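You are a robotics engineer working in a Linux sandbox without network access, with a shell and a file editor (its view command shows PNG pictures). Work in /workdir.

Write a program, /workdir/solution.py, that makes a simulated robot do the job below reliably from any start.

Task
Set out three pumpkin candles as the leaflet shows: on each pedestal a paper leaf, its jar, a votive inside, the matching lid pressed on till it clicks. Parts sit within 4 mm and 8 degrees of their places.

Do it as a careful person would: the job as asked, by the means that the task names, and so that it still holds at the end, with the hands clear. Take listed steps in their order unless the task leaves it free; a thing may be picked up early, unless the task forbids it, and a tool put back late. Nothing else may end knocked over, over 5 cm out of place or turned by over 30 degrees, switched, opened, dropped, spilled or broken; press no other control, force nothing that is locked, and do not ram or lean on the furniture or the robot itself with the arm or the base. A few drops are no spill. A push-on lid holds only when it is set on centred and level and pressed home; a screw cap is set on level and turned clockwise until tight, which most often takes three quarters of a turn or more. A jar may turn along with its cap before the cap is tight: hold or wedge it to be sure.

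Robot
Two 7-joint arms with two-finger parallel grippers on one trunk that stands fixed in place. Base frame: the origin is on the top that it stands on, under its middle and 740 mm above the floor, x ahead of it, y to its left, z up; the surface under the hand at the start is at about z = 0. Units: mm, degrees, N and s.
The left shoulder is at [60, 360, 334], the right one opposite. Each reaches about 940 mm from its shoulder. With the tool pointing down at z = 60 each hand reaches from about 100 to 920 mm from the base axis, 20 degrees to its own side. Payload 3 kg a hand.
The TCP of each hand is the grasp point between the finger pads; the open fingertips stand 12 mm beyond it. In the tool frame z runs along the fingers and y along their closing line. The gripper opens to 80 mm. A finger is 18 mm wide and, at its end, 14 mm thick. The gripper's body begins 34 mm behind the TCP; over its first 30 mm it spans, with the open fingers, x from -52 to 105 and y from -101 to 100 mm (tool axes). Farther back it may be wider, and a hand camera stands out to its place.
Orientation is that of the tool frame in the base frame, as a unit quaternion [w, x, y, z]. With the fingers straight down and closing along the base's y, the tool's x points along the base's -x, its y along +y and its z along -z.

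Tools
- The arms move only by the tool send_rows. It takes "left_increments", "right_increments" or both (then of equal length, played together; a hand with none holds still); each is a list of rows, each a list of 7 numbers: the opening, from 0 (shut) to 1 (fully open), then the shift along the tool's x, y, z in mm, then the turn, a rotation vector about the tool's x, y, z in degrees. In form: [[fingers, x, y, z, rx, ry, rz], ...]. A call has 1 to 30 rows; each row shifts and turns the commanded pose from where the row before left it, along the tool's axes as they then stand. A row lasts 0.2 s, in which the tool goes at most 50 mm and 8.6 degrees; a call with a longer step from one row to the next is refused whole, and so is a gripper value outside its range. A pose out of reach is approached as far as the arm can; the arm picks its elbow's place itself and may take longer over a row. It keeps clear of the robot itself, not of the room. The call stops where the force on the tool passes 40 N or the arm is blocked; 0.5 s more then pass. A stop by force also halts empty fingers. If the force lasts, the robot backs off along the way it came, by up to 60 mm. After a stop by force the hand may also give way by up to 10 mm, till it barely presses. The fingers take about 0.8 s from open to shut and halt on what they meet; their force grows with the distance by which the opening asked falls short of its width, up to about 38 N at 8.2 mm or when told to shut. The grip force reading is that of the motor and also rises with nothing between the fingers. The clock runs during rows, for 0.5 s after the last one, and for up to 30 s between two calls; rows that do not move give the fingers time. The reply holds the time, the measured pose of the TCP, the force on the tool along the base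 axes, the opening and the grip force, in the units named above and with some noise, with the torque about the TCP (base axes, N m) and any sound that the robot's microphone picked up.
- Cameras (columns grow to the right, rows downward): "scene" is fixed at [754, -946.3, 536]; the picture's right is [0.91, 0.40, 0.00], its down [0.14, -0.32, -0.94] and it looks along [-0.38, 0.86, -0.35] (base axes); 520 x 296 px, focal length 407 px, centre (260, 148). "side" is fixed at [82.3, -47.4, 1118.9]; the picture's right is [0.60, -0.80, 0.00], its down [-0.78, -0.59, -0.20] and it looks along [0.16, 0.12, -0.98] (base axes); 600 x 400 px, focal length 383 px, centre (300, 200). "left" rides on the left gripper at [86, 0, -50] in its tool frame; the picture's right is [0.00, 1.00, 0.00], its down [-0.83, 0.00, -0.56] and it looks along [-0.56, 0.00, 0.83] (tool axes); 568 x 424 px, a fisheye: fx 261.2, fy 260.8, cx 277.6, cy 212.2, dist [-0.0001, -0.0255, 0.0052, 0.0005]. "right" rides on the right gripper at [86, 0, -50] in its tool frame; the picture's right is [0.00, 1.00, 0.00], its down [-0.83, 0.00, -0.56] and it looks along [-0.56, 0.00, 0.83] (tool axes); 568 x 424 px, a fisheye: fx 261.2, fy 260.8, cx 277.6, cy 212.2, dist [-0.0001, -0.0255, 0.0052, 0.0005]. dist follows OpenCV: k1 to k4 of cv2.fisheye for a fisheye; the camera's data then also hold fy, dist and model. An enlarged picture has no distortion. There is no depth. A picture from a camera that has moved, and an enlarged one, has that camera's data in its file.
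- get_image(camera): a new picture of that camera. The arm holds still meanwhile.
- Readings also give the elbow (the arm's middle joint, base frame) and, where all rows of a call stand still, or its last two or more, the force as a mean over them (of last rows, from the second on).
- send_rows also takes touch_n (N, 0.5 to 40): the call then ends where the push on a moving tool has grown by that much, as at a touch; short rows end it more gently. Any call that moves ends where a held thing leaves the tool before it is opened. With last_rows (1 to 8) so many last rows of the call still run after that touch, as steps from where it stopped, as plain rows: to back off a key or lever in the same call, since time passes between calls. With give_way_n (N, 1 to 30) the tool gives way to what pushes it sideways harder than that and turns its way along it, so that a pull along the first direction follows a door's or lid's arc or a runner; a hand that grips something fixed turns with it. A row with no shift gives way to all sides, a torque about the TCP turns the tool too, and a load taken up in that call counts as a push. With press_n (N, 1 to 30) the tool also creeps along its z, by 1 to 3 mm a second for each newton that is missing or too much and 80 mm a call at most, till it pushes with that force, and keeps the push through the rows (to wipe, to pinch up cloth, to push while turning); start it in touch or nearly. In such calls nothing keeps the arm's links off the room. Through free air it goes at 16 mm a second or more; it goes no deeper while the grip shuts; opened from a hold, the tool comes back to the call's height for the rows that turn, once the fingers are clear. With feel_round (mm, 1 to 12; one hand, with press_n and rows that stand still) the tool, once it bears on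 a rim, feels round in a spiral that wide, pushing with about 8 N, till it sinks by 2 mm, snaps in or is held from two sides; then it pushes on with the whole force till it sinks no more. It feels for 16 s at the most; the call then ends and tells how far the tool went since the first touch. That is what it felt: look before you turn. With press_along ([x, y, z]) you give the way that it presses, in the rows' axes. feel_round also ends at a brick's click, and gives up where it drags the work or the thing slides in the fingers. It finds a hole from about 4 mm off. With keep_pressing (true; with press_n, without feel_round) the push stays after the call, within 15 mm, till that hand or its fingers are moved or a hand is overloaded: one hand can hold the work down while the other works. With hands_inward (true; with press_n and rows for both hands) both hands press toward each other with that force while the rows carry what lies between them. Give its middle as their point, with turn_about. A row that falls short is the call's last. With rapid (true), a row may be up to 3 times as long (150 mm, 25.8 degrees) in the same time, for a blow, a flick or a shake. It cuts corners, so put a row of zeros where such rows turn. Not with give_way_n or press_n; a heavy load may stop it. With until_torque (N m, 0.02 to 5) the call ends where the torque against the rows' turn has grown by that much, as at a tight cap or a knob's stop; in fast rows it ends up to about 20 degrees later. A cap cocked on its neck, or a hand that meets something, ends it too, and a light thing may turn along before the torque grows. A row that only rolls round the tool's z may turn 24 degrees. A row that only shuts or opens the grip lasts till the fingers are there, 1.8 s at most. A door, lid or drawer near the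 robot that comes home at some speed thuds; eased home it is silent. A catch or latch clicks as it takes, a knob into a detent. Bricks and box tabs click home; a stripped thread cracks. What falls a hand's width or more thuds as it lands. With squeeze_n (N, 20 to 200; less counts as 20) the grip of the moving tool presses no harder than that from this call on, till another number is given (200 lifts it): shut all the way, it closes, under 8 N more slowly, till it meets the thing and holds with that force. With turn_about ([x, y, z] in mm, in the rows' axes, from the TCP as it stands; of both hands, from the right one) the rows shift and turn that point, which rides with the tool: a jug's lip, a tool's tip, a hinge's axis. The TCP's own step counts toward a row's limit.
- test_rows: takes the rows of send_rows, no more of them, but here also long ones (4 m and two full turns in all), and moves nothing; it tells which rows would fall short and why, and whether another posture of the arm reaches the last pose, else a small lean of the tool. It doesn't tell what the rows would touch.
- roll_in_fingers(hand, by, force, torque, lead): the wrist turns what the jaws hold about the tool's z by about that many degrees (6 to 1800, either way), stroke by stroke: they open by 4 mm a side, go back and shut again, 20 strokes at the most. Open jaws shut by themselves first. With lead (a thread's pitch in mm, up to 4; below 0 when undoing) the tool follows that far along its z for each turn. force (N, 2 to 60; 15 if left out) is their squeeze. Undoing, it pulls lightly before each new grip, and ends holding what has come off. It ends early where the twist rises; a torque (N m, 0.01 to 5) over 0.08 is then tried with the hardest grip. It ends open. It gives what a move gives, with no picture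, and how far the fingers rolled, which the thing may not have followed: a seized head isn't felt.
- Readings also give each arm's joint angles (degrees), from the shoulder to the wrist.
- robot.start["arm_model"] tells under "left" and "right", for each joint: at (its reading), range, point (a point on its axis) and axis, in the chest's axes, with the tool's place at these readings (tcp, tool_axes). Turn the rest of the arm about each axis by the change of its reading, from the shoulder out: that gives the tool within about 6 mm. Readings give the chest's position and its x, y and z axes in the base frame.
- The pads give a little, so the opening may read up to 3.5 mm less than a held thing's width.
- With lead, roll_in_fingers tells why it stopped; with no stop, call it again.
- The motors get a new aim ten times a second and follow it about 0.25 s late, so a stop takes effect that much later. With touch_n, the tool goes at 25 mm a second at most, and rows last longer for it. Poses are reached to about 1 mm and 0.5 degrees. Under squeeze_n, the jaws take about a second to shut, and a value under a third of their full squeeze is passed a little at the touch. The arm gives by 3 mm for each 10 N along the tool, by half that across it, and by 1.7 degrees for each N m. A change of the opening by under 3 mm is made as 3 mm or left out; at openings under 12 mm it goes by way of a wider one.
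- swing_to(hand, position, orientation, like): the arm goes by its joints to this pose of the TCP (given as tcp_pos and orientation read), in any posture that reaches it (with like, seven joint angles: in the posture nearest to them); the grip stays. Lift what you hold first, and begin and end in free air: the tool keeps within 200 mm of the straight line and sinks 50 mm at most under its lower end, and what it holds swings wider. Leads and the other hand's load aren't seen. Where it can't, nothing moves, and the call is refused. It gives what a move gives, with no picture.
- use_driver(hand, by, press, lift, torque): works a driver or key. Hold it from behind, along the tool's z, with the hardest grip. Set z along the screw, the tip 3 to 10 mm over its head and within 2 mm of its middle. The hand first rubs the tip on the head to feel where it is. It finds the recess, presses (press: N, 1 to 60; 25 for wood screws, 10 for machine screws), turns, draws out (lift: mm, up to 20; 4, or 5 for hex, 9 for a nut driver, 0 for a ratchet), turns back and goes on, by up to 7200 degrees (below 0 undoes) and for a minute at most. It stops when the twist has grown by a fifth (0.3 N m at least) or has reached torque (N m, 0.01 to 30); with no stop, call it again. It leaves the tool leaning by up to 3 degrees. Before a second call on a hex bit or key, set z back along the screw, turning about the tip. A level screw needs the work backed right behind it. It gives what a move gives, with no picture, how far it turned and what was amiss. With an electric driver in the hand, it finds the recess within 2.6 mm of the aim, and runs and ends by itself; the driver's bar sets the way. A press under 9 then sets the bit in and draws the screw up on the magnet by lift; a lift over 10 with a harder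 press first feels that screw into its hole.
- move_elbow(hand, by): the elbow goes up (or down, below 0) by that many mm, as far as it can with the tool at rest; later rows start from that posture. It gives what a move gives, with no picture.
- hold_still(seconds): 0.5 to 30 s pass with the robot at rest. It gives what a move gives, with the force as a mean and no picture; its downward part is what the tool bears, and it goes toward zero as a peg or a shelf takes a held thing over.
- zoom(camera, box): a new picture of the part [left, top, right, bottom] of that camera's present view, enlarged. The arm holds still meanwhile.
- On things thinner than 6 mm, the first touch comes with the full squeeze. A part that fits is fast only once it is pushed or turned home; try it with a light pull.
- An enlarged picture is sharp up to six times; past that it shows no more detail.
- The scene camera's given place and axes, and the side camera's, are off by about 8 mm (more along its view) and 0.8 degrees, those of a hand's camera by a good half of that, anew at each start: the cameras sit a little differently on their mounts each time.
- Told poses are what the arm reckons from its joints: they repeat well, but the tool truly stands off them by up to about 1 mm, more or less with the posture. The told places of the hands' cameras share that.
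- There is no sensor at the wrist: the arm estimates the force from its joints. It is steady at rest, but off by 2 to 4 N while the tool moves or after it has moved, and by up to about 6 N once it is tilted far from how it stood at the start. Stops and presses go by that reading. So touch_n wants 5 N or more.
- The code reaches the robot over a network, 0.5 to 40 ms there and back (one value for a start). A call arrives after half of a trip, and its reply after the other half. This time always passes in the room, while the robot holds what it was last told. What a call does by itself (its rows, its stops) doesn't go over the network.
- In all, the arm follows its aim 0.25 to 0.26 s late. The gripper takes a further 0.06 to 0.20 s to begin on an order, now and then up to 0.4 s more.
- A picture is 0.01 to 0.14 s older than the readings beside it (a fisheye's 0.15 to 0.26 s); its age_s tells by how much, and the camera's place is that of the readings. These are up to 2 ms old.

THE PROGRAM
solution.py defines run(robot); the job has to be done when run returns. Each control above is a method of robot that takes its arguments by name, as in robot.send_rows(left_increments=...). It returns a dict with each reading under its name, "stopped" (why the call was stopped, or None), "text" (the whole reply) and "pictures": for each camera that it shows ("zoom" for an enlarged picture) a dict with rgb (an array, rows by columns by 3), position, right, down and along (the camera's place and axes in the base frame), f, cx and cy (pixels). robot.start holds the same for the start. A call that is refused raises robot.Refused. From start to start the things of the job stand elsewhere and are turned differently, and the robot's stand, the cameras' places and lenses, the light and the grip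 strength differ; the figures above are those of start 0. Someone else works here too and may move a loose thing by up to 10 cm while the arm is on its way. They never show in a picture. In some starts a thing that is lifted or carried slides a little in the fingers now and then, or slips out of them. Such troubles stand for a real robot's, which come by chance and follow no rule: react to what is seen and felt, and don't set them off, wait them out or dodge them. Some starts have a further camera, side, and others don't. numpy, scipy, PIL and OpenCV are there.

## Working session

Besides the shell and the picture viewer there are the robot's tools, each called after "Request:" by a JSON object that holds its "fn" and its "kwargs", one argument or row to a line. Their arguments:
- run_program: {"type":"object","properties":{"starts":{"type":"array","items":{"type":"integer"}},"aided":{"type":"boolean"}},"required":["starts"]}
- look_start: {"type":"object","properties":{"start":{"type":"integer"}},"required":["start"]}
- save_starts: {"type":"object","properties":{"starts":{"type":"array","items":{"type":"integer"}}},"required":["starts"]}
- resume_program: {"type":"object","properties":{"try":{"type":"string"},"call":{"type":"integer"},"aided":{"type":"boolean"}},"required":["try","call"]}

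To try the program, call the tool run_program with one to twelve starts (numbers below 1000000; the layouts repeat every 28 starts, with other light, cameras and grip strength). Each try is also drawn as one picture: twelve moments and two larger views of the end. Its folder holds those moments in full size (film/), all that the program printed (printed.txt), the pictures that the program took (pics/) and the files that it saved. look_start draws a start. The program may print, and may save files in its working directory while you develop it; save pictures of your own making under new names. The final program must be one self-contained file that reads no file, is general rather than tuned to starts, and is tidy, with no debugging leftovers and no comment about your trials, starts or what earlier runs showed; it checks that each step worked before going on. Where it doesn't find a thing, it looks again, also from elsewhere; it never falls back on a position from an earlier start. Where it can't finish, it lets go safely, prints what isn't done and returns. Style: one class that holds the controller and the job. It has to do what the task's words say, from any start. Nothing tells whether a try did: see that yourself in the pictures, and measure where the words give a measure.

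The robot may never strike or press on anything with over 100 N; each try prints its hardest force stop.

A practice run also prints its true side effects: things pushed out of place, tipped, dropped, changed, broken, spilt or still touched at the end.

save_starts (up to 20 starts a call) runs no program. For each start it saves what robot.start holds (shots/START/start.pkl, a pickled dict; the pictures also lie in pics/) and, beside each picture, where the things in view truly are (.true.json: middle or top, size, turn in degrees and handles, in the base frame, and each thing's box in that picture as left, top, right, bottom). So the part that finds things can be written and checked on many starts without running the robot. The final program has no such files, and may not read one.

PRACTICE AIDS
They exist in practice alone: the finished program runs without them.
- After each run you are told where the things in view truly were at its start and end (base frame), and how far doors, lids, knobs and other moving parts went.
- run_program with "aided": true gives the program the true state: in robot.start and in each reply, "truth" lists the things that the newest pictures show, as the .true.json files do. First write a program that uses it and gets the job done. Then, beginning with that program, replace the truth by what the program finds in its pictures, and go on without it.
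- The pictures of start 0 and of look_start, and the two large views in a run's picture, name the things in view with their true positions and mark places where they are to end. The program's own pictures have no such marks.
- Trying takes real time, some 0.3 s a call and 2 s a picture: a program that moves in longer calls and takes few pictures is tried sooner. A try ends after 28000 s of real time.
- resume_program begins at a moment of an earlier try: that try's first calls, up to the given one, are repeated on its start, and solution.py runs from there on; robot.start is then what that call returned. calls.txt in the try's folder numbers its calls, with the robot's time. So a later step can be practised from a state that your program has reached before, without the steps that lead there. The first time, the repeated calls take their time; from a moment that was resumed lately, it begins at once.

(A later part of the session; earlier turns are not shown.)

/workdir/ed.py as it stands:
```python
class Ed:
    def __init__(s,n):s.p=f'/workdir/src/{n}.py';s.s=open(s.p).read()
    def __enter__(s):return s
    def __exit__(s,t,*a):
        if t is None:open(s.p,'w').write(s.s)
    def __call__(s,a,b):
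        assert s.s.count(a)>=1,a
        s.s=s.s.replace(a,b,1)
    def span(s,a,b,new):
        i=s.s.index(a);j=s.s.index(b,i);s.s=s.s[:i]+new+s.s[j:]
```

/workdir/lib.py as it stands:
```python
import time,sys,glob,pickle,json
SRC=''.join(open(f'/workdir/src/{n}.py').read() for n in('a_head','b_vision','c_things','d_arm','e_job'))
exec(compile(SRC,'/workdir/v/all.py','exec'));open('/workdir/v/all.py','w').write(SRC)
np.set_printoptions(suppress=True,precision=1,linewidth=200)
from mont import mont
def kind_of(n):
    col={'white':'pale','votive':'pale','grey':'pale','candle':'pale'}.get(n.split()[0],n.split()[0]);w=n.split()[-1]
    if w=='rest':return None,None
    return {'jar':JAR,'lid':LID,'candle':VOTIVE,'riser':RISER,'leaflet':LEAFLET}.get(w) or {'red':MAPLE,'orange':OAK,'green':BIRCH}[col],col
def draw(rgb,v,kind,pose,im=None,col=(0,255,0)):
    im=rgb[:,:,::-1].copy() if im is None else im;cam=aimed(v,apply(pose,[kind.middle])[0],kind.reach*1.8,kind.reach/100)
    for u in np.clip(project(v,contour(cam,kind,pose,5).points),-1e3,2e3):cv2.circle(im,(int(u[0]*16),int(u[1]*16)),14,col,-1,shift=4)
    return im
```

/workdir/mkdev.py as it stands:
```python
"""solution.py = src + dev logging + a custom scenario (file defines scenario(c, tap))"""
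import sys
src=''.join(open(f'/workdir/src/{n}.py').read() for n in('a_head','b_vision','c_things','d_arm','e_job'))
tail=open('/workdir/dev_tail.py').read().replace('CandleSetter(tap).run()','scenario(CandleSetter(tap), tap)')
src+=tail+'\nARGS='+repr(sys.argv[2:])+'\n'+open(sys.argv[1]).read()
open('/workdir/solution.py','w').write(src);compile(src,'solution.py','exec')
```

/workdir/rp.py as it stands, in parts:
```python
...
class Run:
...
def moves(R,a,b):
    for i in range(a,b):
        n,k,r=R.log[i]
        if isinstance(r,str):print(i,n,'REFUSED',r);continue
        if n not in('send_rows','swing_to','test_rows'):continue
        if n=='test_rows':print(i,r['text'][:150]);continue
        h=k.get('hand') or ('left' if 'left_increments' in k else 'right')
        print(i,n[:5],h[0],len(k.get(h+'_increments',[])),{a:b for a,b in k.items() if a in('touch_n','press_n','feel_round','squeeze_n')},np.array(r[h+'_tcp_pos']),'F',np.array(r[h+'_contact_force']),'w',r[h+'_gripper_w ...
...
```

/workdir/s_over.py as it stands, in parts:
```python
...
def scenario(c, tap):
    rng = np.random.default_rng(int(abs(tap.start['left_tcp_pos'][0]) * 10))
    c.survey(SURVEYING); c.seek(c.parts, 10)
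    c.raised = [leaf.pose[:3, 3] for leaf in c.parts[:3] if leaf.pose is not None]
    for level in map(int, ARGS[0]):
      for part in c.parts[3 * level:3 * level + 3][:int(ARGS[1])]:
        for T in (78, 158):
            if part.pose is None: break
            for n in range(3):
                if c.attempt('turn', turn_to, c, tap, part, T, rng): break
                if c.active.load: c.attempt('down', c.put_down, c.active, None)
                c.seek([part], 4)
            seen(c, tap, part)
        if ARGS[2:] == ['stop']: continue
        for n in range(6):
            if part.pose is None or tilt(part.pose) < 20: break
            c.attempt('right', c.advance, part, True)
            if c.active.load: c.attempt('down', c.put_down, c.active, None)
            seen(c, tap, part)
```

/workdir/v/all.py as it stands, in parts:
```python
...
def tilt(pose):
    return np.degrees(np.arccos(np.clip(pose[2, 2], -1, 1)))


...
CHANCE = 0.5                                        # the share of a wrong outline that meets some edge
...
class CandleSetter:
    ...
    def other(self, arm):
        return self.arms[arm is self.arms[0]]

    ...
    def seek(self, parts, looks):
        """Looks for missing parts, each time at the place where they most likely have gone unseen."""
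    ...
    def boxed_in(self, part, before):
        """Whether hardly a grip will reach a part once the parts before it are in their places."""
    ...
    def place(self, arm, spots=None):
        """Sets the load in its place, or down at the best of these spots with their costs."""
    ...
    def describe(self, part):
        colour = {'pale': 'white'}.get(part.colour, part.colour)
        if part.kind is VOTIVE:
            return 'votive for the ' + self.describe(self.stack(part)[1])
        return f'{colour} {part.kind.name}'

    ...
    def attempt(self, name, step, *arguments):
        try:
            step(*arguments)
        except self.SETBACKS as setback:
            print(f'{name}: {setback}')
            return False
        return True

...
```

```bash
cd /workdir; python - <<'E'
from ed import Ed
with Ed('b_vision') as r:
    r("CHANCE = 0.5  ","CHANCE = 0.35 ")
    r('''    anchors: (view, hue, kind, pose) of what has a known place.  Tells which share of the edges was
    shown, the quality (the share of those that agree) and the evidence (the length of edge that
    agrees beyond chance)."""''','''    anchors: (view, hue, kind, pose) of what has a known place.  Tells which share of the edges was
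    shown, the quality (the share of those that agree), the evidence (the length of edge that agrees
    beyond chance) and the balance (the length that agrees less that which does not)."""''')
    r('''                  quality=agree @ weights / (weights.sum() + 1e-3), evidence=(agree - CHANCE) @ lengths)''',
      '''                  quality=agree @ weights / (weights.sum() + 1e-3), evidence=(agree - CHANCE) @ lengths,
                  balance=(2 * agree - 1) @ lengths)''')
    r("*upside_down[:2]]), key=lambda found: found.evidence)","*upside_down[:2]]), key=lambda found: found.balance)")
with Ed('e_job') as r:
    r('''                            key=lambda result: result.evidence)
                part = next(''','''                            key=lambda result: result.evidence + 40 * any(part.kind is result.kind for part in missing))
                part = next(''')
E
time OMP_NUM_THREADS=1 python t_regr.py scan 041 040 039 038 034
```

```text
034_start1240 3
034_start1269 4
038_start1302 8
038_start1316 12
039_start1302 2
039_start1307 3
039_start1316 2
039_start1320 4
040_start1410 2
040_start1411 3
040_start1412 3
040_start1413 4
040_start1414 3
040_start1415 2
040_start1416 2
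scan 040_start1417 178 orajar new (array([257., 363.,  24.]), 180) old (array([262., 361.,  20.]), 91) true None
scan 040_start1417 182 orajar new (array([258., 363.,  24.]), 180) old (array([257., 363.,  24.]), 0) true None
scan 040_start1417 194 orajar new (array([257., 362.,  24.]), 180) old (array([255., 358.,  26.]), 87) true None
scan 040_start1417 228 orajar new (array([256., 358.,  24.]), 84) old (array([261., 364.,  25.]), 90) true None
scan 040_start1417 233 orajar new (array([257., 363.,  24.]), 180) old None true None
scan 040_start1417 253 orajar new (array([257., 363.,  24.]), 180) old (array([256., 366.,  28.]), 85) true None
scan 040_start1417 257 orajar new (array([257., 363.,  24.]), 180) old (array([257., 362.,  24.]), 0) true None
scan 040_start1417 274 orajar new (array([257., 363.,  24.]), 180) old (array([255., 358.,  27.]), 86) true None
scan 040_start1417 278 orajar new (array([257., 362.,  24.]), 180) old (array([258., 363.,  23.]), 87) true None
scan 040_start1417 282 orajar new (array([257., 363.,  24.]), 180) old (array([259., 362.,  25.]), 88) true None
scan 040_start1417 286 orajar new (array([257., 362.,  24.]), 180) old (array([262., 362.,  23.]), 88) true None
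scan 040_start1417 319 orajar new (array([257., 363.,  24.]), 180) old (array([257., 364.,  24.]), 0) true None
040_start1417 18
040_start1418 2
scan 041_start1302 210 blujar new (array([ 544., -347.,   24.]), 180) old None true ([544.0, -347.0, 24.0], 180)
scan 041_start1302 235 blujar new (array([ 544., -346.,   24.]), 180) old None true ([544.0, -347.0, 24.0], 180)
scan 041_start1302 266 blujar new (array([ 544., -342.,   24.]), 180) old (array([ 544., -342.,   24.]), 85) true ([542.0, -340.0, 24.0], 180)
041_start1302 14
scan 041_start1307 106 paljar new (array([ 583., -124.,   24.]), 180) old None true ([583.0, -124.0, 24.0], 180)
scan 041_start1307 163 paljar new None old (array([ 571., -125.,   30.]), 84) true ([583.0, -124.0, 24.0], 180)
scan 041_start1307 193 orajar new (array([150., -60.,  24.]), 180) old None true ([151.0, -60.0, 24.0], 180)
scan 041_start1307 239 orajar new (array([150., -59.,  24.]), 180) old None true ([151.0, -60.0, 24.0], 180)
scan 041_start1307 269 orajar new (array([104., -58.,  24.]), 180) old None true ([105.0, -58.0, 24.0], 180)
scan 041_start1307 269 blujar new (array([216., -44.,  25.]), 85) old (array([216., -45.,  20.]), 87) true ([218.0, -47.0, 24.0], 180)
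scan 041_start1307 279 orajar new (array([103., -58.,  24.]), 180) old None true ([105.0, -58.0, 24.0], 180)
scan 041_start1307 302 orajar new (array([104., -58.,  24.]), 180) old (array([104., -57.,  24.]), 0) true ([105.0, -58.0, 24.0], 180)
scan 041_start1307 302 blujar new (array([216., -48.,  24.]), 180) old (array([215., -46.,  24.]), 0) true ([218.0, -47.0, 24.0], 180)
scan 041_start1307 363 palvot new (array([ 388., -265.,   15.]), 180) old (array([ 389., -268.,   10.]), 108) true ([388.0, -264.0, 12.0], 180)
scan 041_start1307 427 palvot new (array([ 558., -270.,   15.]), 180) old (array([ 557., -271.,   15.]), 0) true ([558.0, -271.0, 12.0], 180)
041_start1307 24
real	2m37.889s
user	4m49.784s
sys	0m3.589s
```

```bash
cd /workdir; python - <<'E'
from ed import Ed
with Ed('e_job') as r:
    r('''        self.seek([part], 4)
        if part.pose is None:
            raise RuntimeError('it was not found')''','''        self.seek([other for other in self.parts if other is part or other.fallen], 4)
        if part.pose is None:
            raise RuntimeError('it was not found')''')
    r('''    def prepare(self):''','''    def try_part(self, part, aside=False):
        """One try at a part, which ends with empty hands."""
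        self.attempt(self.describe(part), self.advance, part, aside)
        if self.active.load:
            self.attempt(self.describe(part), self.put_down, self.active, None)

    def prepare(self):''')
    r('''                if part.level and part.pose is not None and self.boxed_in(part, self.parts[:number]):
                    self.attempt(self.describe(part), self.advance, part, True)
''','''                if part.level and (part.fallen or part.pose is not None and self.boxed_in(part, self.parts[:number])):
                    self.try_part(part, aside=True)
''')
    r('''            self.attempt(self.describe(part), self.advance, part)
            if self.active.load:
                self.attempt(self.describe(part), self.put_down, self.active, None)
''','''            self.try_part(part)
''')
E
python - <<'E'
s=open('/workdir/s_over.py').read()
s=s.replace("""            c.attempt('right', c.advance, part, True)
            if c.active.load: c.attempt('down', c.put_down, c.active, None)
""","""            c.try_part(part, True)
""").replace("for T in (78, 158):","for T in (78, 150):").replace("""                if c.attempt('turn', turn_to, c, tap, part, T, rng): break""","""                if part.pose is None or tilt(part.pose) > 150 or c.attempt('turn', turn_to, c, tap, part, T, rng): break""")
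open('/workdir/s_over.py','w').write(s)
E
python mkdev.py s_over.py 12 3; (OMP_NUM_THREADS=1 python t_regr.py scan,find_at 029 030 032 > v/regr.txt 2>&1 &)
```

```text
(no output)
```

Request:
{"fn": "run_program", "kwargs": {
  "starts": [1307,1316],
  "aided": true
}}

```text
start 1307: the program ran to its end; ended at 1061 s after 745 calls; force stops 0; side effects: none; picture: runs/042_start1307/film.png
truly, at the start (base frame, mm): grey candle riser middle [217.0, 241.0, 38.0], turned -87.0 degrees; red maple paper leaf middle [517.0, 612.0, 24.0], turned 145.0 degrees; white pumpkin jar middle [132.0, -129.0, 24.0], turned 64.0 degrees; votive candle middle [416.0, -189.0, 19.0], turned -120.0 degrees; orange oak paper leaf middle [106.0, 518.0, 22.0], turned -9.0 degrees; blue pumpkin jar middle [364.0, 301.0, 24.0], turned 113.0 degrees; votive candle middle [415.0, -53.0, 19.0], turned 84.0 degrees; green birch paper leaf middle [319.0, 584.0, 26.0], turned 96.0 degrees; orange pumpkin jar middle [63.0, 208.0, 24.0], turned 177.0 degrees; votive candle middle [79.0, 50.0, 19.0], turned -99.0 degrees; white jar lid middle [333.0, -86.0, 25.0], turned 55.0 degrees; blue jar lid middle [179.0, -234.0, 25.0], turned 137.0 degrees; orange jar lid middle [360.0, 77.0, 25.0], turned 40.0 degrees; candle leaflet middle [556.0, 217.0, 133.0], turned -89.0 degrees; leaf rest middle [329.0, 539.0, 8.0], turned -80.0 degrees
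truly, at the end (base frame, mm): grey candle riser middle [217.0, 241.0, 38.0], turned -87.0 degrees; red maple paper leaf middle [517.0, 612.0, 24.0], turned 145.0 degrees; white pumpkin jar middle [558.0, -274.0, 24.0], turned 156.0 degrees; votive candle middle [354.0, 220.0, 18.0], turned -135.0 degrees; orange oak paper leaf middle [106.0, 518.0, 22.0], turned -9.0 degrees; blue pumpkin jar middle [564.0, -130.0, 24.0], turned -138.0 degrees; votive candle middle [417.0, -59.0, 17.0], turned -140.0 degrees; green birch paper leaf middle [319.0, 584.0, 26.0], turned 96.0 degrees; orange pumpkin jar middle [186.0, -59.0, 24.0], turned -161.0 degrees; votive candle middle [79.0, 50.0, 19.0], turned -99.0 degrees; white jar lid middle [333.0, -86.0, 25.0], turned 55.0 degrees; blue jar lid middle [179.0, -234.0, 25.0], turned 137.0 degrees; orange jar lid middle [360.0, 77.0, 25.0], turned 40.0 degrees; candle leaflet middle [556.0, 217.0, 133.0], turned -89.0 degrees
 29.0], 86)
 seen [ 293. -279.   27.] 85 ([293.0, -279.0, 29.0], 86)
laid orange jar 150 [ 191. -104.   34.] ([202.0, -95.0, 24.0], 180)
 seen [201. -95.  24.] 180 ([202.0, -95.0, 24.0], 180)
 seen [ 326. -302.   27.] 84 ([327.0, -302.0, 29.0], 86)
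 seen [186. -59.  24.] 0 ([186.0, -59.0, 24.0], 0)
laid blue jar 78 [ 286. -265.   30.] ([292.0, -264.0, 29.0], 86)
 seen [ 291. -263.   28.] 86 ([292.0, -264.0, 29.0], 86)
laid blue jar 150 [342. 240.  34.] ([347.0, 231.0, 24.0], 180)
 seen [346. 232.  24.] 180 ([347.0, 231.0, 24.0], 180)
 seen [ 331. -304.   27.] 85 ([332.0, -304.0, 29.0], 86)
blue jar: the hand met something on its way down
 seen [ 332. -305.   29.] 86 ([332.0, -304.0, 29.0], 86)
 seen [ 564. -130.   24.] 0 ([564.0, -130.0, 24.0], 0)
turn: cannot turn
turn: cannot turn
turn: cannot turn
 seen [75. 50. 15.] 0 ([79.0, 50.0, 19.0], 0)
turn: cannot turn
turn: cannot turn
turn: cannot turn
 seen [75. 50. 15.] 0 ([79.0, 50.0, 19.0], 0)
laid votive for the orange jar 78 [ 393. -220.   21.] ([398.0, -228.0, 18.0], 89)
 seen [ 396. -224.   16.] 86 ([398.0, -228.0, 18.0], 89)
laid votive for the orange jar 150 [ 445. -138.   22.] ([439.0, -149.0, 12.0], 180)
 seen [ 438. -149.   15.] 180 ([439.0, -149.0, 12.0], 180)
 seen [282. -35.  18.] 90 ([279.0, -34.0, 18.0], 89)
 seen [367. 175.  18.] 90 ([364.0, 177.0, 18.0], 89)
 seen [371. 183.  18.] 89 ([368.0, 186.0, 18.0], 89)
 seen [381. 224.  18.] 93 ([378.0, 224.0, 18.0], 89)
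 seen [297. -11.  18.] 91 ([298.0, -7.0, 18.0], 89)
 seen [357. 217.  18.] 89 ([354.0, 220.0, 18.0], 89)
laid votive for the blue jar 78 [ 419. -222.   21.] ([414.0, -214.0, 18.0], 89)
 seen [ 414. -217.   16.] 91 ([414.0, -214.0, 18.0], 89)
laid votive for the blue jar 150 [416. -57.  22.] ([417.0, -59.0, 17.0], 151)
 seen [415. -57.  17.] 115 ([417.0, -59.0, 17.0], 151)
votive for the blue jar: it lies otherwise than it seemed
 seen [414. -57.  15.] 180 ([417.0, -59.0, 17.0], 151)
votive for the blue jar: it lies otherwise than it seemed
 seen [412. -58.  14.] 79 ([417.0, -59.0, 17.0], 151)
votive for the blue jar: it lies otherwise than it seemed
 seen [421. -59.  15.] 97 ([417.0, -59.0, 17.0], 151)
votive for the blue jar: it lies otherwise than it seemed
 seen [414. -58.  15.] 94 ([417.0, -59.0, 17.0], 151)
votive for the blue jar: it lies otherwise than it seemed
 seen [422. -59.  13.] 98 ([417.0, -59.0, 17.0], 151)
votive for the blue jar: it lies otherwise than it seemed
 seen [416. -58.  18.] 96 ([417.0, -59.0, 17.0], 151)

start 1316: the program ran to its end; ended at 1277 s after 933 calls; force stops 1, the hardest at 40 N; side effects: none; picture: runs/042_start1316/film.png
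truly, at the start (base frame, mm): grey candle riser middle [307.0, 115.0, 38.0], turned -82.0 degrees; red maple paper leaf middle [457.0, 587.0, 25.0], turned 130.0 degrees; white pumpkin jar middle [160.0, 246.0, 24.0], turned 56.0 degrees; votive candle middle [123.0, 124.0, 19.0], turned 7.0 degrees; orange oak paper leaf middle [89.0, 584.0, 23.0], turned 135.0 degrees; blue pumpkin jar middle [526.0, -145.0, 24.0], turned 133.0 degrees; votive candle middle [156.0, -117.0, 19.0], turned -82.0 degrees; green birch paper leaf middle [210.0, 399.0, 14.0], turned -90.0 degrees; orange pumpkin jar middle [431.0, 440.0, 24.0], turned 61.0 degrees; votive candle middle [296.0, -121.0, 19.0], turned 30.0 degrees; white jar lid middle [491.0, 211.0, 25.0], turned 132.0 degrees; blue jar lid middle [628.0, -141.0, 25.0], turned 16.0 degrees; orange jar lid middle [473.0, -10.0, 25.0], turned 5.0 degrees; candle leaflet middle [660.0, 176.0, 133.0], turned -94.0 degrees
truly, at the end (base frame, mm): grey candle riser middle [307.0, 115.0, 38.0], turned -82.0 degrees; red maple paper leaf middle [457.0, 587.0, 25.0], turned 130.0 degrees; white pumpkin jar middle [518.0, -317.0, 24.0], turned -102.0 degrees; votive candle middle [658.0, -282.0, 19.0], turned -159.0 degrees; orange oak paper leaf middle [89.0, 584.0, 23.0], turned 135.0 degrees; blue pumpkin jar middle [509.0, -156.0, 24.0], turned -100.0 degrees; votive candle middle [141.0, -146.0, 18.0], turned 151.0 degrees; green birch paper leaf middle [210.0, 399.0, 14.0], turned -90.0 degrees; orange pumpkin jar middle [392.0, -204.0, 24.0], turned 110.0 degrees; votive candle middle [274.0, -331.0, 18.0], turned 1.0 degrees; white jar lid middle [491.0, 211.0, 25.0], turned 132.0 degrees; blue jar lid middle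 [628.0, -141.0, 25.0], turned 16.0 degrees; orange jar lid middle [473.0, -10.0, 25.0], turned 5.0 degrees
ar 150 [ 387. -169.   34.] ([409.0, -189.0, 24.0], 180)
 seen [ 408. -189.   24.] 180 ([409.0, -189.0, 24.0], 180)
 seen [ 296. -339.   27.] 86 ([297.0, -340.0, 29.0], 86)
 seen [ 297. -303.   29.] 86 ([297.0, -302.0, 29.0], 86)
 seen [ 309. -295.   29.] 86 ([309.0, -295.0, 29.0], 86)
 seen [ 337. -303.   29.] 86 ([337.0, -302.0, 29.0], 86)
 seen [ 392. -204.   24.] 0 ([392.0, -204.0, 24.0], 0)
laid blue jar 78 [ 288. -327.   30.] ([272.0, -342.0, 29.0], 86)
 seen [ 272. -341.   22.] 87 ([272.0, -342.0, 29.0], 86)
turn: cannot turn
turn: cannot turn
turn: cannot turn
 seen [ 272. -341.   22.] 87 ([272.0, -342.0, 29.0], 86)
 seen [ 509. -156.   24.] 0 ([509.0, -156.0, 24.0], 0)
laid votive for the white jar 78 [ 295. -317.   21.] ([302.0, -322.0, 18.0], 89)
 seen [ 299. -319.   19.] 89 ([302.0, -322.0, 18.0], 89)
laid votive for the white jar 150 [ 256. -286.   22.] ([258.0, -284.0, 17.0], 151)
 seen [ 257. -287.   18.] 98 ([258.0, -284.0, 17.0], 151)
 seen [ 141. -101.   10.] 105 ([140.0, -99.0, 12.0], 180)
votive for the white jar: no grip reaches it
 seen [ 140. -100.   15.] 180 ([140.0, -99.0, 12.0], 180)
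 seen [ 249. -279.   16.] 91 ([247.0, -281.0, 18.0], 89)
 seen [ 240. -257.   18.] 90 ([237.0, -259.0, 18.0], 89)
 seen [ 182. -184.   19.] 90 ([180.0, -187.0, 18.0], 89)
 seen [ 143. -143.   18.] 90 ([141.0, -146.0, 18.0], 89)
laid votive for the orange jar 78 [ 245. -270.   21.] ([247.0, -261.0, 18.0], 89)
 seen [ 247. -266.   17.] 92 ([247.0, -261.0, 18.0], 89)
laid votive for the orange jar 150 [ 263. -342.   22.] ([265.0, -341.0, 17.0], 151)
 seen [ 264. -343.   19.] 100 ([265.0, -341.0, 17.0], 151)
votive for the orange jar: the votive for the orange jar is not where it was
 seen [ 274. -283.   15.] 180 ([274.0, -282.0, 12.0], 180)
 seen [158. -15.  16.] 87 ([155.0, -11.0, 18.0], 89)
 seen [ 266. -202.   18.] 90 ([268.0, -198.0, 18.0], 89)
 seen [ 245. -226.   18.] 91 ([246.0, -222.0, 18.0], 89)
 seen [ 268. -336.   18.] 93 ([271.0, -332.0, 18.0], 89)
 seen [ 274. -336.   18.] 92 ([274.0, -331.0, 18.0], 89)
laid votive for the blue jar 78 [ 648. -345.   21.] ([644.0, -354.0, 18.0], 89)
 seen [ 644. -350.   19.] 91 ([644.0, -354.0, 18.0], 89)
laid votive for the blue jar 150 [ 401. -343.   22.] ([401.0, -357.0, 12.0], 180)
 seen [ 401. -356.   15.] 180 ([401.0, -357.0, 12.0], 180)
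 seen [ 643. -332.   17.] 90 ([646.0, -331.0, 18.0], 89)
 seen [ 389. -348.   19.] 90 ([389.0, -352.0, 18.0], 89)
 seen [ 658. -282.   15.] 0 ([658.0, -282.0, 19.0], 0)
```

```bash
cd /workdir; cat v/regr.txt | grep -v -E "^0[0-9]+_start[0-9]+ [0-9]+$"; python - <<'E'
from rp import *
R=Run('042_start1316')
for i,(n,k,r) in enumerate(R.log):
    if isinstance(r,dict) and r.get('stopped') and 'touch' not in r['stopped'] and n!='test_rows':
        print(i,n,r['stopped'][:150]);
        if 'force' in r['stopped']:moves(R,i-6,i+2);print([ (e['name'],e.get('error')) for e in R.events if e['before']['n']<=i<e['after']['n']])
E
head -c 1500 runs/042_start1316/printed.txt;  head -c 600 runs/042_start1307/printed.txt
```

```text
scan 029_start201 33 orajar new (array([161., 179.,  24.]), 180) old (array([164., 174.,  24.]), 0) true ([166.0, 174.0, 24.0], 0)
scan 029_start228 33 orajar new (array([199.,  94.,  24.]), 180) old (array([201.,  89.,  24.]), 0) true ([202.0, 88.0, 24.0], 0)
scan 032_start279 36 orajar new (array([164., 174.,  24.]), 180) old (array([166., 169.,  24.]), 0) true ([161.0, 166.0, 24.0], 0)
68 send_rows stopped in row 5 (right hand): the force on the tool changed by as much as was asked; the commanded pose now lies on the row's line, as far along as t
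62 send_ r 5 {} [167.8 221.7 112.2] F [-1.  -1.1 -0.9] w 58.4  
63 swing r 0 {} [432.5 193.  371.2] F [-0.8  0.  -1.4] w 58.4  
64 swing r 0 {} [ 428.5 -281.2   97.8] F [-0.7 -1.6 -0.7] w 58.4  
65 every row is in reach
66 send_ r 4 {'touch_n': 12} [ 387.1 -258.8   61.8] F [-0.8 -0.7  0.6] w 58.4  
67 send_ r 2 {'touch_n': 8} [ 386.7 -258.8   38.7] F [-0.6 -1.4  0.4] w 58.4  
68 send_ r 5 {'touch_n': 6} [ 387.1 -258.8   31.7] F [-0.9 -1.6  2.2] w 58.4 stopped in row 5 (right hand): the force on the tool changed by as much as was asked; the commanded pose now lies on the row's line, as far along as the tool got 
69 send_ r 1 {} [ 387.1 -258.8   31.7] F [-0.8 -1.6  1.7] w 80.0  
[]
96 send_rows stopped in row 5 (right hand): the force on the tool changed by as much as was asked; the commanded pose now lies on the row's line, as far along as t
90 swing r 0 {} [ 349.7 -260.8  115.7] F [-0.4  0.  -1.6] w 58.2  
91 swing r 0 {} [ 311.5 -265.   148.5] F [-1.9 -1.  -1.2] w 58.2  
92 swing r 0 {} [ 311.6 -264.3   98.7] F [-1.6 -0.6  1. ] w 58.2  
93 every row is in reach
94 send_ r 3 {'touch_n': 12} [ 285.4 -309.6   68.6] F [-1.5 -0.3 -0.9] w 58.2  
95 send_ r 2 {'touch_n': 8} [ 285.5 -309.5   45.3] F [-1.4 -1.5 -0.2] w 58.2  
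96 send_ r 5 {'touch_n': 6} [ 286.  -309.6   38.6] F [-1.4 -1.4  0.6] w 58.2 stopped in row 5 (right hand): the force on the tool changed by as much as was asked; the commanded pose now lies on the row's line, as far along as the tool got 
97 send_ r 1 {} [ 286.  -309.7   38.6] F [-1.6 -1.8  1. ] w 80.0  
[]
124 send_rows stopped in row 5 (right hand): the force on the tool changed by as much as was asked; the commanded pose now lies on the row's line, as far along as t
118 swing r 0 {} [ 408.9 -255.5  118.4] F [-0.6 -0.6 -1.8] w 58.4  
121 every row is in reach
122 send_ r 3 {'touch_n': 12} [ 385.8 -255.4   63.9] F [-0.2 -0.9 -1.5] w 58.4  
123 send_ r 2 {'touch_n': 8} [ 385.5 -255.6   40.7] F [ 0.7  0.4 -1.7] w 58.4  
124 send_ r 6 {'touch_n': 6} [ 386.1 -255.4   34.4] F [ 0.3 -0.1  0.4] w 58.4 stopped in row 5 (right hand): the force on the tool changed by as much as was asked; the commanded pose now lies on the row's line, as far along as the tool got 
125 send_ r 1 {} [ 385.4 -255.8   34.3] F [0.2 0.2 0.4] w 80.0  
[('advance', None), ('place', None)]
152 send_rows stopped in row 6 (left hand): the force on the tool changed by as much as was asked; the commanded pose now lies on the row's line, as far along as th
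146 swing l 0 {} [ 467.5 -305.7   95.2] F [-1.8 -0.1 -1. ] w 58.2  
149 every row is in reach
150 send_ l 4 {'touch_n': 12} [ 517.5 -316.2   63.7] F [-1.3 -0.7 -0.7] w 58.2  
151 send_ l 2 {'touch_n': 8} [ 517.6 -316.6   40.6] F [ 0.  -0.2  0.3] w 58.2  
152 send_ l 6 {'touch_n': 6} [ 518.  -316.9   34.7] F [-1.4  0.5  1.2] w 58.2 stopped in row 6 (left hand): the force on the tool changed by as much as was asked; the commanded pose now lies on the row's line, as far along as the tool got 
153 send_ l 1 {} [ 518.  -316.8   34.6] F [-1.2  0.2  0.6] w 80.0  
[('advance', None), ('place', None)]
177 send_rows stopped in row 5 (left hand): the force on the tool changed by as much as was asked; the commanded pose now lies on the row's line, as far along as th
171 swing l 0 {} [451.4 392.7 141.7] F [-0.8  2.9 -1.3] w 58.4  
172 swing l 0 {} [ 303.3 -277.   236.5] F [-0.9 -1.7 -0.5] w 58.4  
173 swing l 0 {} [ 303.4 -276.8  117.2] F [-1.2 -1.3 -1.5] w 58.4  
174 every row is in reach
175 send_ l 4 {'touch_n': 12} [ 303.6 -300.4   62.4] F [-1.1 -1.  -0.5] w 58.4  
176 send_ l 2 {'touch_n': 8} [ 303.6 -300.    38.8] F [-1.1 -1.  -0.5] w 58.4  
177 send_ l 5 {'touch_n': 6} [ 303.3 -300.2   32.8] F [-0.7  0.3  1.2] w 58.4 stopped in row 5 (left hand): the force on the tool changed by as much as was asked; the commanded pose now lies on the row's line, as far along as the tool got 
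178 send_ l 1 {} [ 303.3 -300.1   32.7] F [-0.6  0.1  0.9] w 80.0  
[]
206 send_rows stopped in row 5 (right hand): the force on the tool changed by as much as was asked; the commanded pose now lies on the row's line, as far along as t
200 send_ r 6 {} [ 310.5 -351.8   96. ] F [ 0.   0.3 -1.2] w 58.4  
201 swing r 0 {} [ 392.1 -176.1  178.2] F [-0.8  0.  -1.6] w 58.4  
202 swing r 0 {} [ 391.8 -175.9  128.4] F [-1.1  1.1 -1.5] w 58.4  
203 every row is in reach
204 send_ r 4 {'touch_n': 12} [ 386.8 -167.1   68.7] F [-0.4 -0.8 -1.2] w 58.4  
205 send_ r 2 {'touch_n': 8} [ 386.5 -167.2   46.2] F [0.1 0.2 0.4] w 58.4  
206 send_ r 5 {'touch_n': 6} [ 386.8 -167.3   39.1] F [-0.5  0.1  1.7] w 58.4 stopped in row 5 (right hand): the force on the tool changed by as much as was asked; the commanded pose now lies on the row's line, as far along as the tool got 
207 send_ r 1 {} [ 386.8 -167.3   39. ] F [-0.3  0.4  1.4] w 80.0  
[]
234 send_rows stopped in row 6 (right hand): the force on the tool changed by as much as was asked; the commanded pose now lies on the row's line, as far along as t
228 swing r 0 {} [ 337.8 -343.5  100.4] F [-0.9 -1.1 -0.5] w 58.4  
231 every row is in reach
232 send_ r 4 {'touch_n': 12} [ 290.  -343.3   62.3] F [-1.6 -2.2 -0.7] w 58.4  
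233 send_ r 2 {'touch_n': 8} [ 290.5 -343.2   39.5] F [-1.9 -1.4  1.1] w 58.4  
234 send_ r 6 {'touch_n': 6} [ 290.3 -343.1   32.7] F [-2.2 -1.4  1.7] w 58.4 stopped in row 6 (right hand): the force on the tool changed by as much as was asked; the commanded pose now lies on the row's line, as far along as the tool got 
235 send_ r 1 {} [ 290.2 -343.2   32.7] F [-2.5 -1.5  1.4] w 80.0  
[('advance', None), ('place', None)]
260 send_rows stopped in row 5 (left hand): the force on the tool changed by as much as was asked; the commanded pose now lies on the row's line, as far along as th
254 swing l 0 {} [ 311.4 -294.6  115.7] F [-1.8 -1.1 -1.2] w 57.2  
257 every row is in reach
258 send_ l 4 {'touch_n': 12} [ 308.3 -297.6   54.7] F [-0.6 -1.1 -0.6] w 57.2  
259 send_ l 2 {'touch_n': 8} [ 308.3 -297.2   32.5] F [-0.8 -0.1 -1.1] w 57.2  
260 send_ l 6 {'touch_n': 6} [ 307.8 -297.7   28.2] F [-1.2 -0.2  1.5] w 57.2 stopped in row 5 (left hand): the force on the tool changed by as much as was asked; the commanded pose now lies on the row's line, as far along as the tool got 
261 send_ l 1 {} [ 307.8 -297.7   28.2] F [-1.2 -0.7  1.1] w 80.0  
[('advance', None), ('place', None)]
282 send_rows stopped in row 5 (left hand): the force on the tool changed by as much as was asked; the commanded pose now lies on the row's line, as far along as th
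276 swing l 0 {} [ 316.9 -279.   118.1] F [-1.7 -0.5 -1.8] w 57.4  
279 every row is in reach
280 send_ l 4 {'touch_n': 12} [ 319.  -289.8   57.6] F [-1.2 -1.  -0.8] w 57.4  
281 send_ l 2 {'touch_n': 8} [ 319.1 -289.5   35.6] F [-1.3 -0.3 -0.3] w 57.4  
282 send_ l 6 {'touch_n': 6} [ 318.9 -289.6   28.6] F [-0.9  0.2  1.3] w 57.4 stopped in row 5 (left hand): the force on the tool changed by as much as was asked; the commanded pose now lies on the row's line, as far along as the tool got 
283 send_ l 1 {} [ 318.9 -289.6   28.5] F [-0.6  0.1  1. ] w 80.0  
[('advance', None), ('place', None)]
304 send_rows stopped in row 6 (left hand): the force on the tool changed by as much as was asked; the commanded pose now lies on the row's line, as far along as th
298 swing l 0 {} [ 339.9 -284.7  117.7] F [-0.4 -1.4  0.3] w 57.2  
301 every row is in reach
302 send_ l 4 {'touch_n': 12} [ 332.4 -284.7   57.6] F [-0.9  0.2 -0.7] w 57.2  
303 send_ l 2 {'touch_n': 8} [ 332.5 -284.8   34.7] F [-1.1  0.3 -0.4] w 57.2  
304 send_ l 6 {'touch_n': 6} [ 332.9 -285.6   28. ] F [-2.1 -0.8  1.1] w 57.2 stopped in row 6 (left hand): the force on the tool changed by as much as was asked; the commanded pose now lies on the row's line, as far along as the tool got 
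305 send_ l 1 {} [ 332.5 -285.1   27.9] F [-1.2 -0.5  0.9] w 80.0  
[('advance', None), ('place', None)]
331 send_rows stopped in row 5 (right hand): the force on the tool changed by as much as was asked; the commanded pose now lies on the row's line, as far along as t
325 swing r 0 {} [ 415.2 -210.7  119.6] F [-0.2 -1.1 -1.4] w 58.4  
328 every row is in reach
329 send_ r 4 {'touch_n': 12} [ 391.9 -203.8   64.3] F [-0.2 -0.7 -2.2] w 58.4  
330 send_ r 2 {'touch_n': 8} [ 391.9 -204.2   40.9] F [-0.8 -0.5 -0.7] w 58.4  
331 send_ r 6 {'touch_n': 6} [ 391.6 -203.9   34.9] F [-0.4 -0.4 -0.1] w 58.4 stopped in row 5 (right hand): the force on the tool changed by as much as was asked; the commanded pose now lies on the row's line, as far along as the tool got 
332 send_ r 1 {} [ 391.6 -203.9   34.9] F [-0.5 -0.7 -0.2] w 79.6  
[('advance', None), ('place', None)]
353 send_rows stopped in row 5 (right hand): the force on the tool changed by as much as was asked; the commanded pose now lies on the row's line, as far along as t
347 swing r 0 {} [ 520.8 -165.   233.7] F [-0.5 -1.3 -2.7] w 58.6  
348 swing r 0 {} [ 443.8 -299.   142.5] F [ 0.1  0.2 -1.1] w 58.6  
349 swing r 0 {} [ 315.3 -374.1   92.4] F [-0.5  0.1 -1.8] w 58.6  
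350 every row is in reach
351 send_ r 3 {'touch_n': 12} [ 289.2 -330.3   60.9] F [ 1.2 -1.3 -0.2] w 58.6  
352 send_ r 2 {'touch_n': 8} [ 289.3 -329.9   37.5] F [ 2.1 -0.7 -0.2] w 58.6  
353 send_ r 5 {'touch_n': 6} [ 289.6 -330.3   31.3] F [ 2.3 -0.3  1.2] w 58.6 stopped in row 5 (right hand): the force on the tool changed by as much as was asked; the commanded pose now lies on the row's line, as far along as the tool got 
354 send_ r 1 {} [ 289.5 -330.3   31.3] F [ 1.9 -0.1  1.1] w 79.6  
[]
388 send_rows stopped in row 6 (right hand): the force on the tool changed by as much as was asked; the commanded pose now lies on the row's line, as far along as t
382 swing r 0 {} [ 535.5 -171.4  115.2] F [-1.4 -0.7 -1.1] w 58.2  
385 every row is in reach
386 send_ r 3 {'touch_n': 12} [ 507.2 -154.7   64.8] F [-0.1 -2.2 -1.7] w 58.2  
387 send_ r 2 {'touch_n': 8} [ 507.8 -155.3   41.2] F [ 0.2  0.  -0.5] w 58.2  
388 send_ r 6 {'touch_n': 6} [ 507.4 -154.9   35.2] F [-0.2 -1.6 -0.4] w 58.2 stopped in row 6 (right hand): the force on the tool changed by as much as was asked; the commanded pose now lies on the row's line, as far along as the tool got 
389 send_ r 1 {} [ 507.4 -154.9   35.2] F [ 0.  -1.3 -0.2] w 80.0  
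[('advance', None), ('place', None)]
414 send_rows stopped in row 5 (right hand): the force on the tool changed by as much as was asked; the commanded pose now lies on the row's line, as far along as t
408 send_ r 10 {} [ 327.7 -279.3  128.5] F [-1.1  0.8 -1. ] w 35.8  
409 send_ r 10 {} [ 339.7 -341.7  137.7] F [-0.5 -1.  -1.3] w 35.8  
410 swing r 0 {} [ 339.3 -342.9   88.3] F [-0.9 -2.2  0.8] w 35.8  
411 every row is in reach
412 send_ r 4 {'touch_n': 12} [ 297.2 -318.5   52.1] F [ 0.5 -0.9  0.6] w 35.8  
413 send_ r 2 {'touch_n': 8} [ 297.5 -318.9   28.8] F [-0.6 -1.5  1.2] w 35.8  
414 send_ r 5 {'touch_n': 6} [ 297.9 -319.    21.3] F [ 0.  -1.   1.9] w 35.8 stopped in row 5 (right hand): the force on the tool changed by as much as was asked; the commanded pose now lies on the row's line, as far along as the tool got 
415 send_ r 1 {} [ 297.8 -319.    21.3] F [-0.3 -0.7  1.2] w 80.0  
[]
445 send_rows stopped in row 5 (left hand): the force on the tool changed by as much as was asked; the commanded pose now lies on the row's line, as far along as th
439 swing l 0 {} [ 252.1 -284.8  145.9] F [-2.7 -1.5 -0.2] w 35.6  
440 swing l 0 {} [ 277.1 -249.9  149.1] F [-2.5 -0.1  0.4] w 35.6  
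441 swing l 0 {} [ 277.4 -250.3   99.3] F [-0.5  0.   0.7] w 35.6  
442 every row is in reach
443 send_ l 4 {'touch_n': 12} [ 255.6 -286.9   56.7] F [-1.7 -0.7 -0.5] w 35.6  
444 send_ l 2 {'touch_n': 8} [ 256.2 -286.8   32.9] F [-1.4 -1.2 -0.8] w 35.6  
445 send_ l 5 {'touch_n': 6} [ 256.3 -286.9   25.4] F [-0.6 -1.5  3.3] w 35.6 stopped in row 5 (left hand): the force on the tool changed by as much as was asked; the commanded pose now lies on the row's line, as far along as the tool got 
446 send_ l 1 {} [ 256.2 -286.7   25.1] F [-0.6 -1.2  2.2] w 79.6  
[]
533 send_rows stopped in row 5 (left hand): the force on the tool changed by as much as was asked; the commanded pose now lies on the row's line, as far along as th
527 swing l 0 {} [ 242.5 -256.4  106. ] F [-1.   1.1  1. ] w 35.4  
530 every row is in reach
531 send_ l 4 {'touch_n': 12} [ 243.4 -256.1   45.5] F [-1.4 -0.5 -0.4] w 35.4  
532 send_ l 2 {'touch_n': 8} [ 243.  -255.5   22.7] F [-1.4 -0.2  0.5] w 35.4  
533 send_ l 6 {'touch_n': 6} [ 243.4 -256.4   18. ] F [-1.6  0.2  1.4] w 35.4 stopped in row 5 (left hand): the force on the tool changed by as much as was asked; the commanded pose now lies on the row's line, as far along as the tool got 
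534 send_ l 1 {} [ 243.4 -256.4   17.9] F [-1.8 -0.1  0.4] w 64.4  
[('advance', None), ('place', None)]
556 send_rows stopped in row 5 (left hand): the force on the tool changed by as much as was asked; the commanded pose now lies on the row's line, as far along as th
550 swing l 0 {} [ 180.  -179.7  108.1] F [-1.3 -0.1 -0.2] w 35.6  
553 every row is in reach
554 send_ l 4 {'touch_n': 12} [ 180.2 -179.6   47.3] F [-0.8  0.2  0.6] w 35.6  
555 send_ l 2 {'touch_n': 8} [ 179.2 -179.4   24.2] F [-2.7 -0.3  0.7] w 35.6  
556 send_ l 6 {'touch_n': 6} [ 180.  -179.5   18.7] F [-1.8 -0.1  1.8] w 35.6 stopped in row 5 (left hand): the force on the tool changed by as much as was asked; the commanded pose now lies on the row's line, as far along as the tool got 
557 send_ l 1 {} [ 180.  -179.5   18.7] F [-2.  -0.3  1.3] w 64.4  
[('advance', None), ('place', None)]
579 send_rows stopped in row 6 (left hand): the force on the tool changed by as much as was asked; the commanded pose now lies on the row's line, as far along as th
573 swing l 0 {} [ 147.9 -142.8  108.8] F [-0.9 -0.3  1.1] w 35.4  
576 every row is in reach
577 send_ l 4 {'touch_n': 12} [ 147.2 -142.6   47.9] F [-2.5  0.6  1.8] w 35.4  
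578 send_ l 2 {'touch_n': 8} [ 147.  -141.8   25.5] F [-1.3 -0.7  1.3] w 35.4  
579 send_ l 6 {'touch_n': 6} [ 147.  -142.5   18.1] F [-0.8  0.1  1.9] w 35.4 stopped in row 6 (left hand): the force on the tool changed by as much as was asked; the commanded pose now lies on the row's line, as far along as the tool got 
580 send_ l 1 {} [ 147.  -142.5   18. ] F [-0.6  0.1  1.5] w 64.4  
[('advance', None), ('place', None)]
604 send_rows stopped in row 5 (right hand): the force on the tool changed by as much as was asked; the commanded pose now lies on the row's line, as far along as t
598 swing r 0 {} [ 213.4 -142.7  102.6] F [-0.5 -0.6 -0.5] w 35.8  
599 swing r 0 {} [ 245.4 -218.8  138.8] F [-1.3 -0.7 -0.2] w 35.8  
600 swing r 0 {} [ 245.6 -218.5   88.1] F [-1.8 -0.3  0.4] w 35.8  
601 every row is in reach
602 send_ r 3 {'touch_n': 12} [ 244.8 -266.    52.1] F [-1.4 -0.4 -0.2] w 35.8  
603 send_ r 2 {'touch_n': 8} [ 244.9 -266.6   29.4] F [-1.8  0.   0.5] w 35.8  
604 send_ r 5 {'touch_n': 6} [ 245.4 -266.1   21.9] F [-1.7  0.9  2.6] w 35.8 stopped in row 5 (right hand): the force on the tool changed by as much as was asked; the commanded pose now lies on the row's line, as far along as the tool got 
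605 send_ r 1 {} [ 245.3 -266.2   21.9] F [-1.8  0.5  1.2] w 79.6  
[]
724 send_rows stopped in row 5 (left hand): the force on the tool changed by as much as was asked; the commanded pose now lies on the row's line, as far along as th
718 swing l 0 {} [ 262.6 -208.3  106.1] F [-0.2  0.7  0.5] w 35.4  
721 every row is in reach
722 send_ l 3 {'touch_n': 12} [ 263.6 -204.    47.6] F [-1.1 -0.4  1.2] w 35.4  
723 send_ l 2 {'touch_n': 8} [ 263.5 -204.    24. ] F [-2.4 -0.2  0. ] w 35.4  
724 send_ l 6 {'touch_n': 6} [ 263.8 -204.4   19.6] F [-1.9  0.9  2.2] w 35.4 stopped in row 5 (left hand): the force on the tool changed by as much as was asked; the commanded pose now lies on the row's line, as far along as the tool got 
725 send_ l 1 {} [ 263.8 -204.4   19.5] F [-1.7  0.6  1.3] w 64.4  
[('advance', None), ('place', None)]
746 send_rows stopped in row 6 (left hand): the force on the tool changed by as much as was asked; the commanded pose now lies on the row's line, as far along as th
740 swing l 0 {} [ 249.  -232.3  108.1] F [-0.8  1.4 -0.1] w 35.6  
743 every row is in reach
744 send_ l 4 {'touch_n': 12} [ 249.6 -231.5   48.4] F [-2.1 -0.4  0.7] w 35.6  
745 send_ l 2 {'touch_n': 8} [ 248.7 -230.7   25.6] F [-1.7 -0.3  1.7] w 35.6  
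746 send_ l 6 {'touch_n': 6} [ 249.2 -231.8   18.8] F [-0.8  0.3  1.3] w 35.6 stopped in row 6 (left hand): the force on the tool changed by as much as was asked; the commanded pose now lies on the row's line, as far along as the tool got 
747 send_ l 1 {} [ 248.7 -231.    18.7] F [-0.9  0.3 -0.6] w 64.4  
[('advance', None), ('place', None)]
768 send_rows stopped in row 6 (left hand): the force on the tool changed by as much as was asked; the commanded pose now lies on the row's line, as far along as th
762 swing l 0 {} [ 286.3 -307.1  106.4] F [-1.7 -0.4  1.1] w 35.8  
765 every row is in reach
766 send_ l 4 {'touch_n': 12} [ 277.7 -321.8   46.2] F [-1.   0.9  0.2] w 35.8  
767 send_ l 2 {'touch_n': 8} [ 277.6 -322.6   23.7] F [-2.8  0.3  0. ] w 35.8  
768 send_ l 6 {'touch_n': 6} [ 277.6 -322.6   17.4] F [-0.5 -1.5  0.4] w 35.8 stopped in row 6 (left hand): the force on the tool changed by as much as was asked; the commanded pose now lies on the row's line, as far along as the tool got 
769 send_ l 1 {} [ 277.3 -321.9   17.3] F [-0.4 -0.9 -1.3] w 63.8  
[('advance', None), ('place', None)]
789 send_rows stopped in row 6 (left hand): the force on the tool changed by as much as was asked; the commanded pose now lies on the row's line, as far along as th
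783 swing l 0 {} [ 273.  -299.2  103.3] F [-1.3 -1.   1.5] w 35.8  
786 every row is in reach
787 send_ l 4 {'touch_n': 12} [ 274.5 -317.2   45. ] F [-1.4  1.3  1.4] w 35.8  
788 send_ l 2 {'touch_n': 8} [ 273.7 -317.8   21.5] F [-2.1  0.1 -0.3] w 35.8  
789 send_ l 6 {'touch_n': 6} [ 273.9 -318.2   16.6] F [-2.2 -0.8  1.8] w 35.8 stopped in row 6 (left hand): the force on the tool changed by as much as was asked; the commanded pose now lies on the row's line, as far along as the tool got 
790 send_ l 1 {} [ 273.9 -318.2   16.5] F [-2.  -1.   1.2] w 63.8  
[('advance', None), ('place', None)]
862 send_rows stopped in row 1 (right hand): the force on the tool passed its limit at 40 N (the readings are from after the stop); the commanded pose is now the me
858 every row is in reach
859 send_ r 3 {'touch_n': 12} [ 400.5 -358.    49.3] F [ 1.3 -0.8 -0.1] w 64.0  
860 send_ r 2 {'touch_n': 8} [ 401.  -357.6   26.4] F [ 1.1  0.3 -0.7] w 64.0  
861 send_ r 2 {'touch_n': 8} [ 400.9 -357.5   20.2] F [ 0.9  0.2 -0.9] w 64.0  
862 send_ r 1 {'squeeze_n': 20} [ 401.  -357.5   19.8] F [ 0.7  0.  -1.5] w 36.4 stopped in row 1 (right hand): the force on the tool passed its limit at 40 N (the readings are from after the stop); the commanded pose is now the measured one 
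863 send_ r 6 {} [ 402.  -405.2   86.8] F [ 0.   0.4 -0.6] w 36.0  
[('advance', None), ('pick', None)]
900 send_rows stopped in row 5 (right hand): the force on the tool changed by as much as was asked; the commanded pose now lies on the row's line, as far along as t
894 swing r 0 {} [ 390.4 -409.2   89.5] F [ 1.4 -1.2 -1. ] w 35.6  
897 every row is in reach
898 send_ r 4 {'touch_n': 12} [ 390.2 -366.6   46.2] F [-0.1 -0.3  0.4] w 35.6  
899 send_ r 2 {'touch_n': 8} [ 389.  -366.7   22.6] F [ 0.4 -0.9  0.4] w 35.6  
900 send_ r 6 {'touch_n': 6} [ 389.6 -367.    18.3] F [ 0. -1.  1.] w 35.6 stopped in row 5 (right hand): the force on the tool changed by as much as was asked; the commanded pose now lies on the row's line, as far along as the tool got 
901 send_ r 1 {} [ 389.6 -367.    18.2] F [-0.4 -0.9  0.2] w 63.6  
[('advance', None), ('place', None)]
913 send_rows stopped in row 2 (right hand): the force on the tool changed by as much as was asked; the commanded pose now lies on the row's line, as far along as t
907 swing r 0 {} [ 393. -417.   82.] F [ 1.  -0.3  0.1] w 63.6  
910 every row is in reach
911 send_ r 4 {'touch_n': 12} [ 389.6 -367.1   48.1] F [ 2.6 -1.5 -0.5] w 63.6  
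912 send_ r 2 {'touch_n': 8} [ 390.1 -366.9   25.4] F [ 2.7 -1.2 -1.1] w 63.6  
913 send_ r 2 {'touch_n': 8} [ 390.  -367.    20.7] F [ 2.7 -0.4 -0.7] w 63.6 stopped in row 2 (right hand): the force on the tool changed by as much as was asked; the commanded pose now lies on the row's line, as far along as the tool got 
914 send_ r 1 {'squeeze_n': 20} [ 390.  -367.1   20.6] F [ 2.7 -0.5 -1.2] w 35.8  
[('advance', None), ('pick', None)]
925 send_rows stopped in row 6 (right hand): the force on the tool changed by as much as was asked; the commanded pose now lies on the row's line, as far along as t
919 swing r 0 {} [ 634.  -308.6  114.4] F [ 0.  -0.5 -1. ] w 35.6  
922 every row is in reach
923 send_ r 4 {'touch_n': 12} [ 655.9 -283.4   64. ] F [-0.2  0.2 -1.1] w 35.6  
924 send_ r 2 {'touch_n': 8} [ 656.2 -283.4   41.1] F [ 0.9  0.7 -0.3] w 35.6  
925 send_ r 6 {'touch_n': 6} [ 656.5 -283.4   35.8] F [1.1 0.6 0.5] w 35.6 stopped in row 6 (right hand): the force on the tool changed by as much as was asked; the commanded pose now lies on the row's line, as far along as the tool got 
926 send_ r 1 {} [ 656.4 -283.4   35.7] F [ 1.1  0.8 -0.2] w 63.6  
[('advance', None), ('place', None)]
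laid white jar 78 [ 384. -257.   30.] ([390.0, -256.0, 29.0], 86)
 seen [ 389. -255.   30.] 87 ([390.0, -256.0, 29.0], 86)
laid white jar 150 [ 286. -309.   34.] ([292.0, -300.0, 24.0], 180)
 seen [ 291. -300.   24.] 180 ([292.0, -300.0, 24.0], 180)
 seen [ 393. -258.   29.] 86 ([393.0, -258.0, 29.0], 86)
 seen [ 518. -317.   24.] 0 ([518.0, -317.0, 24.0], 0)
laid orange jar 78 [ 303. -303.   30.] ([306.0, -298.0, 29.0], 86)
 seen [ 306. -300.   27.] 86 ([306.0, -298.0, 29.0], 86)
laid orange jar 150 [ 387. -169.   34.] ([409.0, -189.0, 24.0], 180)
 seen [ 408. -189.   24.] 180 ([409.0, -189.0, 24.0], 180)
 seen [ 296. -339.   27.] 86 ([297.0, -340.0, 29.0], 86)
 seen [ 297. -303.   29.] 86 ([297.0, -302.0, 29.0], 86)
 seen [ 309. -295.   29.] 86 ([309.0, -295.0, 29.0], 86)
 seen [ 337. -303.   29.] 86 ([337.0, -302.0, 29.0], 86)
 seen [ 392. -204.   24.] 0 ([392.0, -204.0, 24.0], 0)
laid blue jar 78 [ 288. -327.   30.] ([272.0, -342.0, 29.0], 86)
 seen [ 272. -341.   22.] 87 ([272.0, -342.0, 29.0], 86)
turn: cannot turn
turn: cannot turn
turn: cannot turn
 seen [ 272. -341.   22.] 87 ([272.0, -342.0, 29.0], 86)
 seen [ 509. -156.   24.] 0 ([509.0, -156.0, 24.0], 0)
laid votive for the white jar 78 [ 295. -317.   21.] ([302.0, -322.0, 18.0], 89)
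 seen [ 299. -319.   19.] 89 ([302.0, -322.0, 18.0], 89)
laid votive for the white jar 150 [ 256. -286.   22.] ([258.0, -284.0, 17.0], 151)
 seen [ 257. -287.   18.] 98 ([258.0, -284.0, 17.0], 151)
 seen [ 141. -101.   10.] 105 ([140.laid white jar 78 [144. -57.  30.] ([148.0, -62.0, 29.0], 86)
 seen [147. -62.  30.] 89 ([148.0, -62.0, 29.0], 86)
laid white jar 150 [ 539. -263.   34.] ([529.0, -263.0, 24.0], 180)
 seen [ 528. -263.   24.] 180 ([529.0, -263.0, 24.0], 180)
 seen [175. -70.  32.] 83 ([176.0, -70.0, 29.0], 86)
 seen [ 557. -274.   24.] 0 ([558.0, -274.0, 24.0], 0)
laid orange jar 78 [ 295. -273.   30.] ([293.0, -279.0, 29.0], 86)
 seen [ 293. -279.   27.] 85 ([293.0, -279.0, 29.0], 86)
laid orange jar 150 [ 191. -104.   34.] ([202.0, -95.0, 24.0], 180)
 seen [201. -95.  24.] 180 ([202.0, -95.0, 24.0], 180)
 se
```

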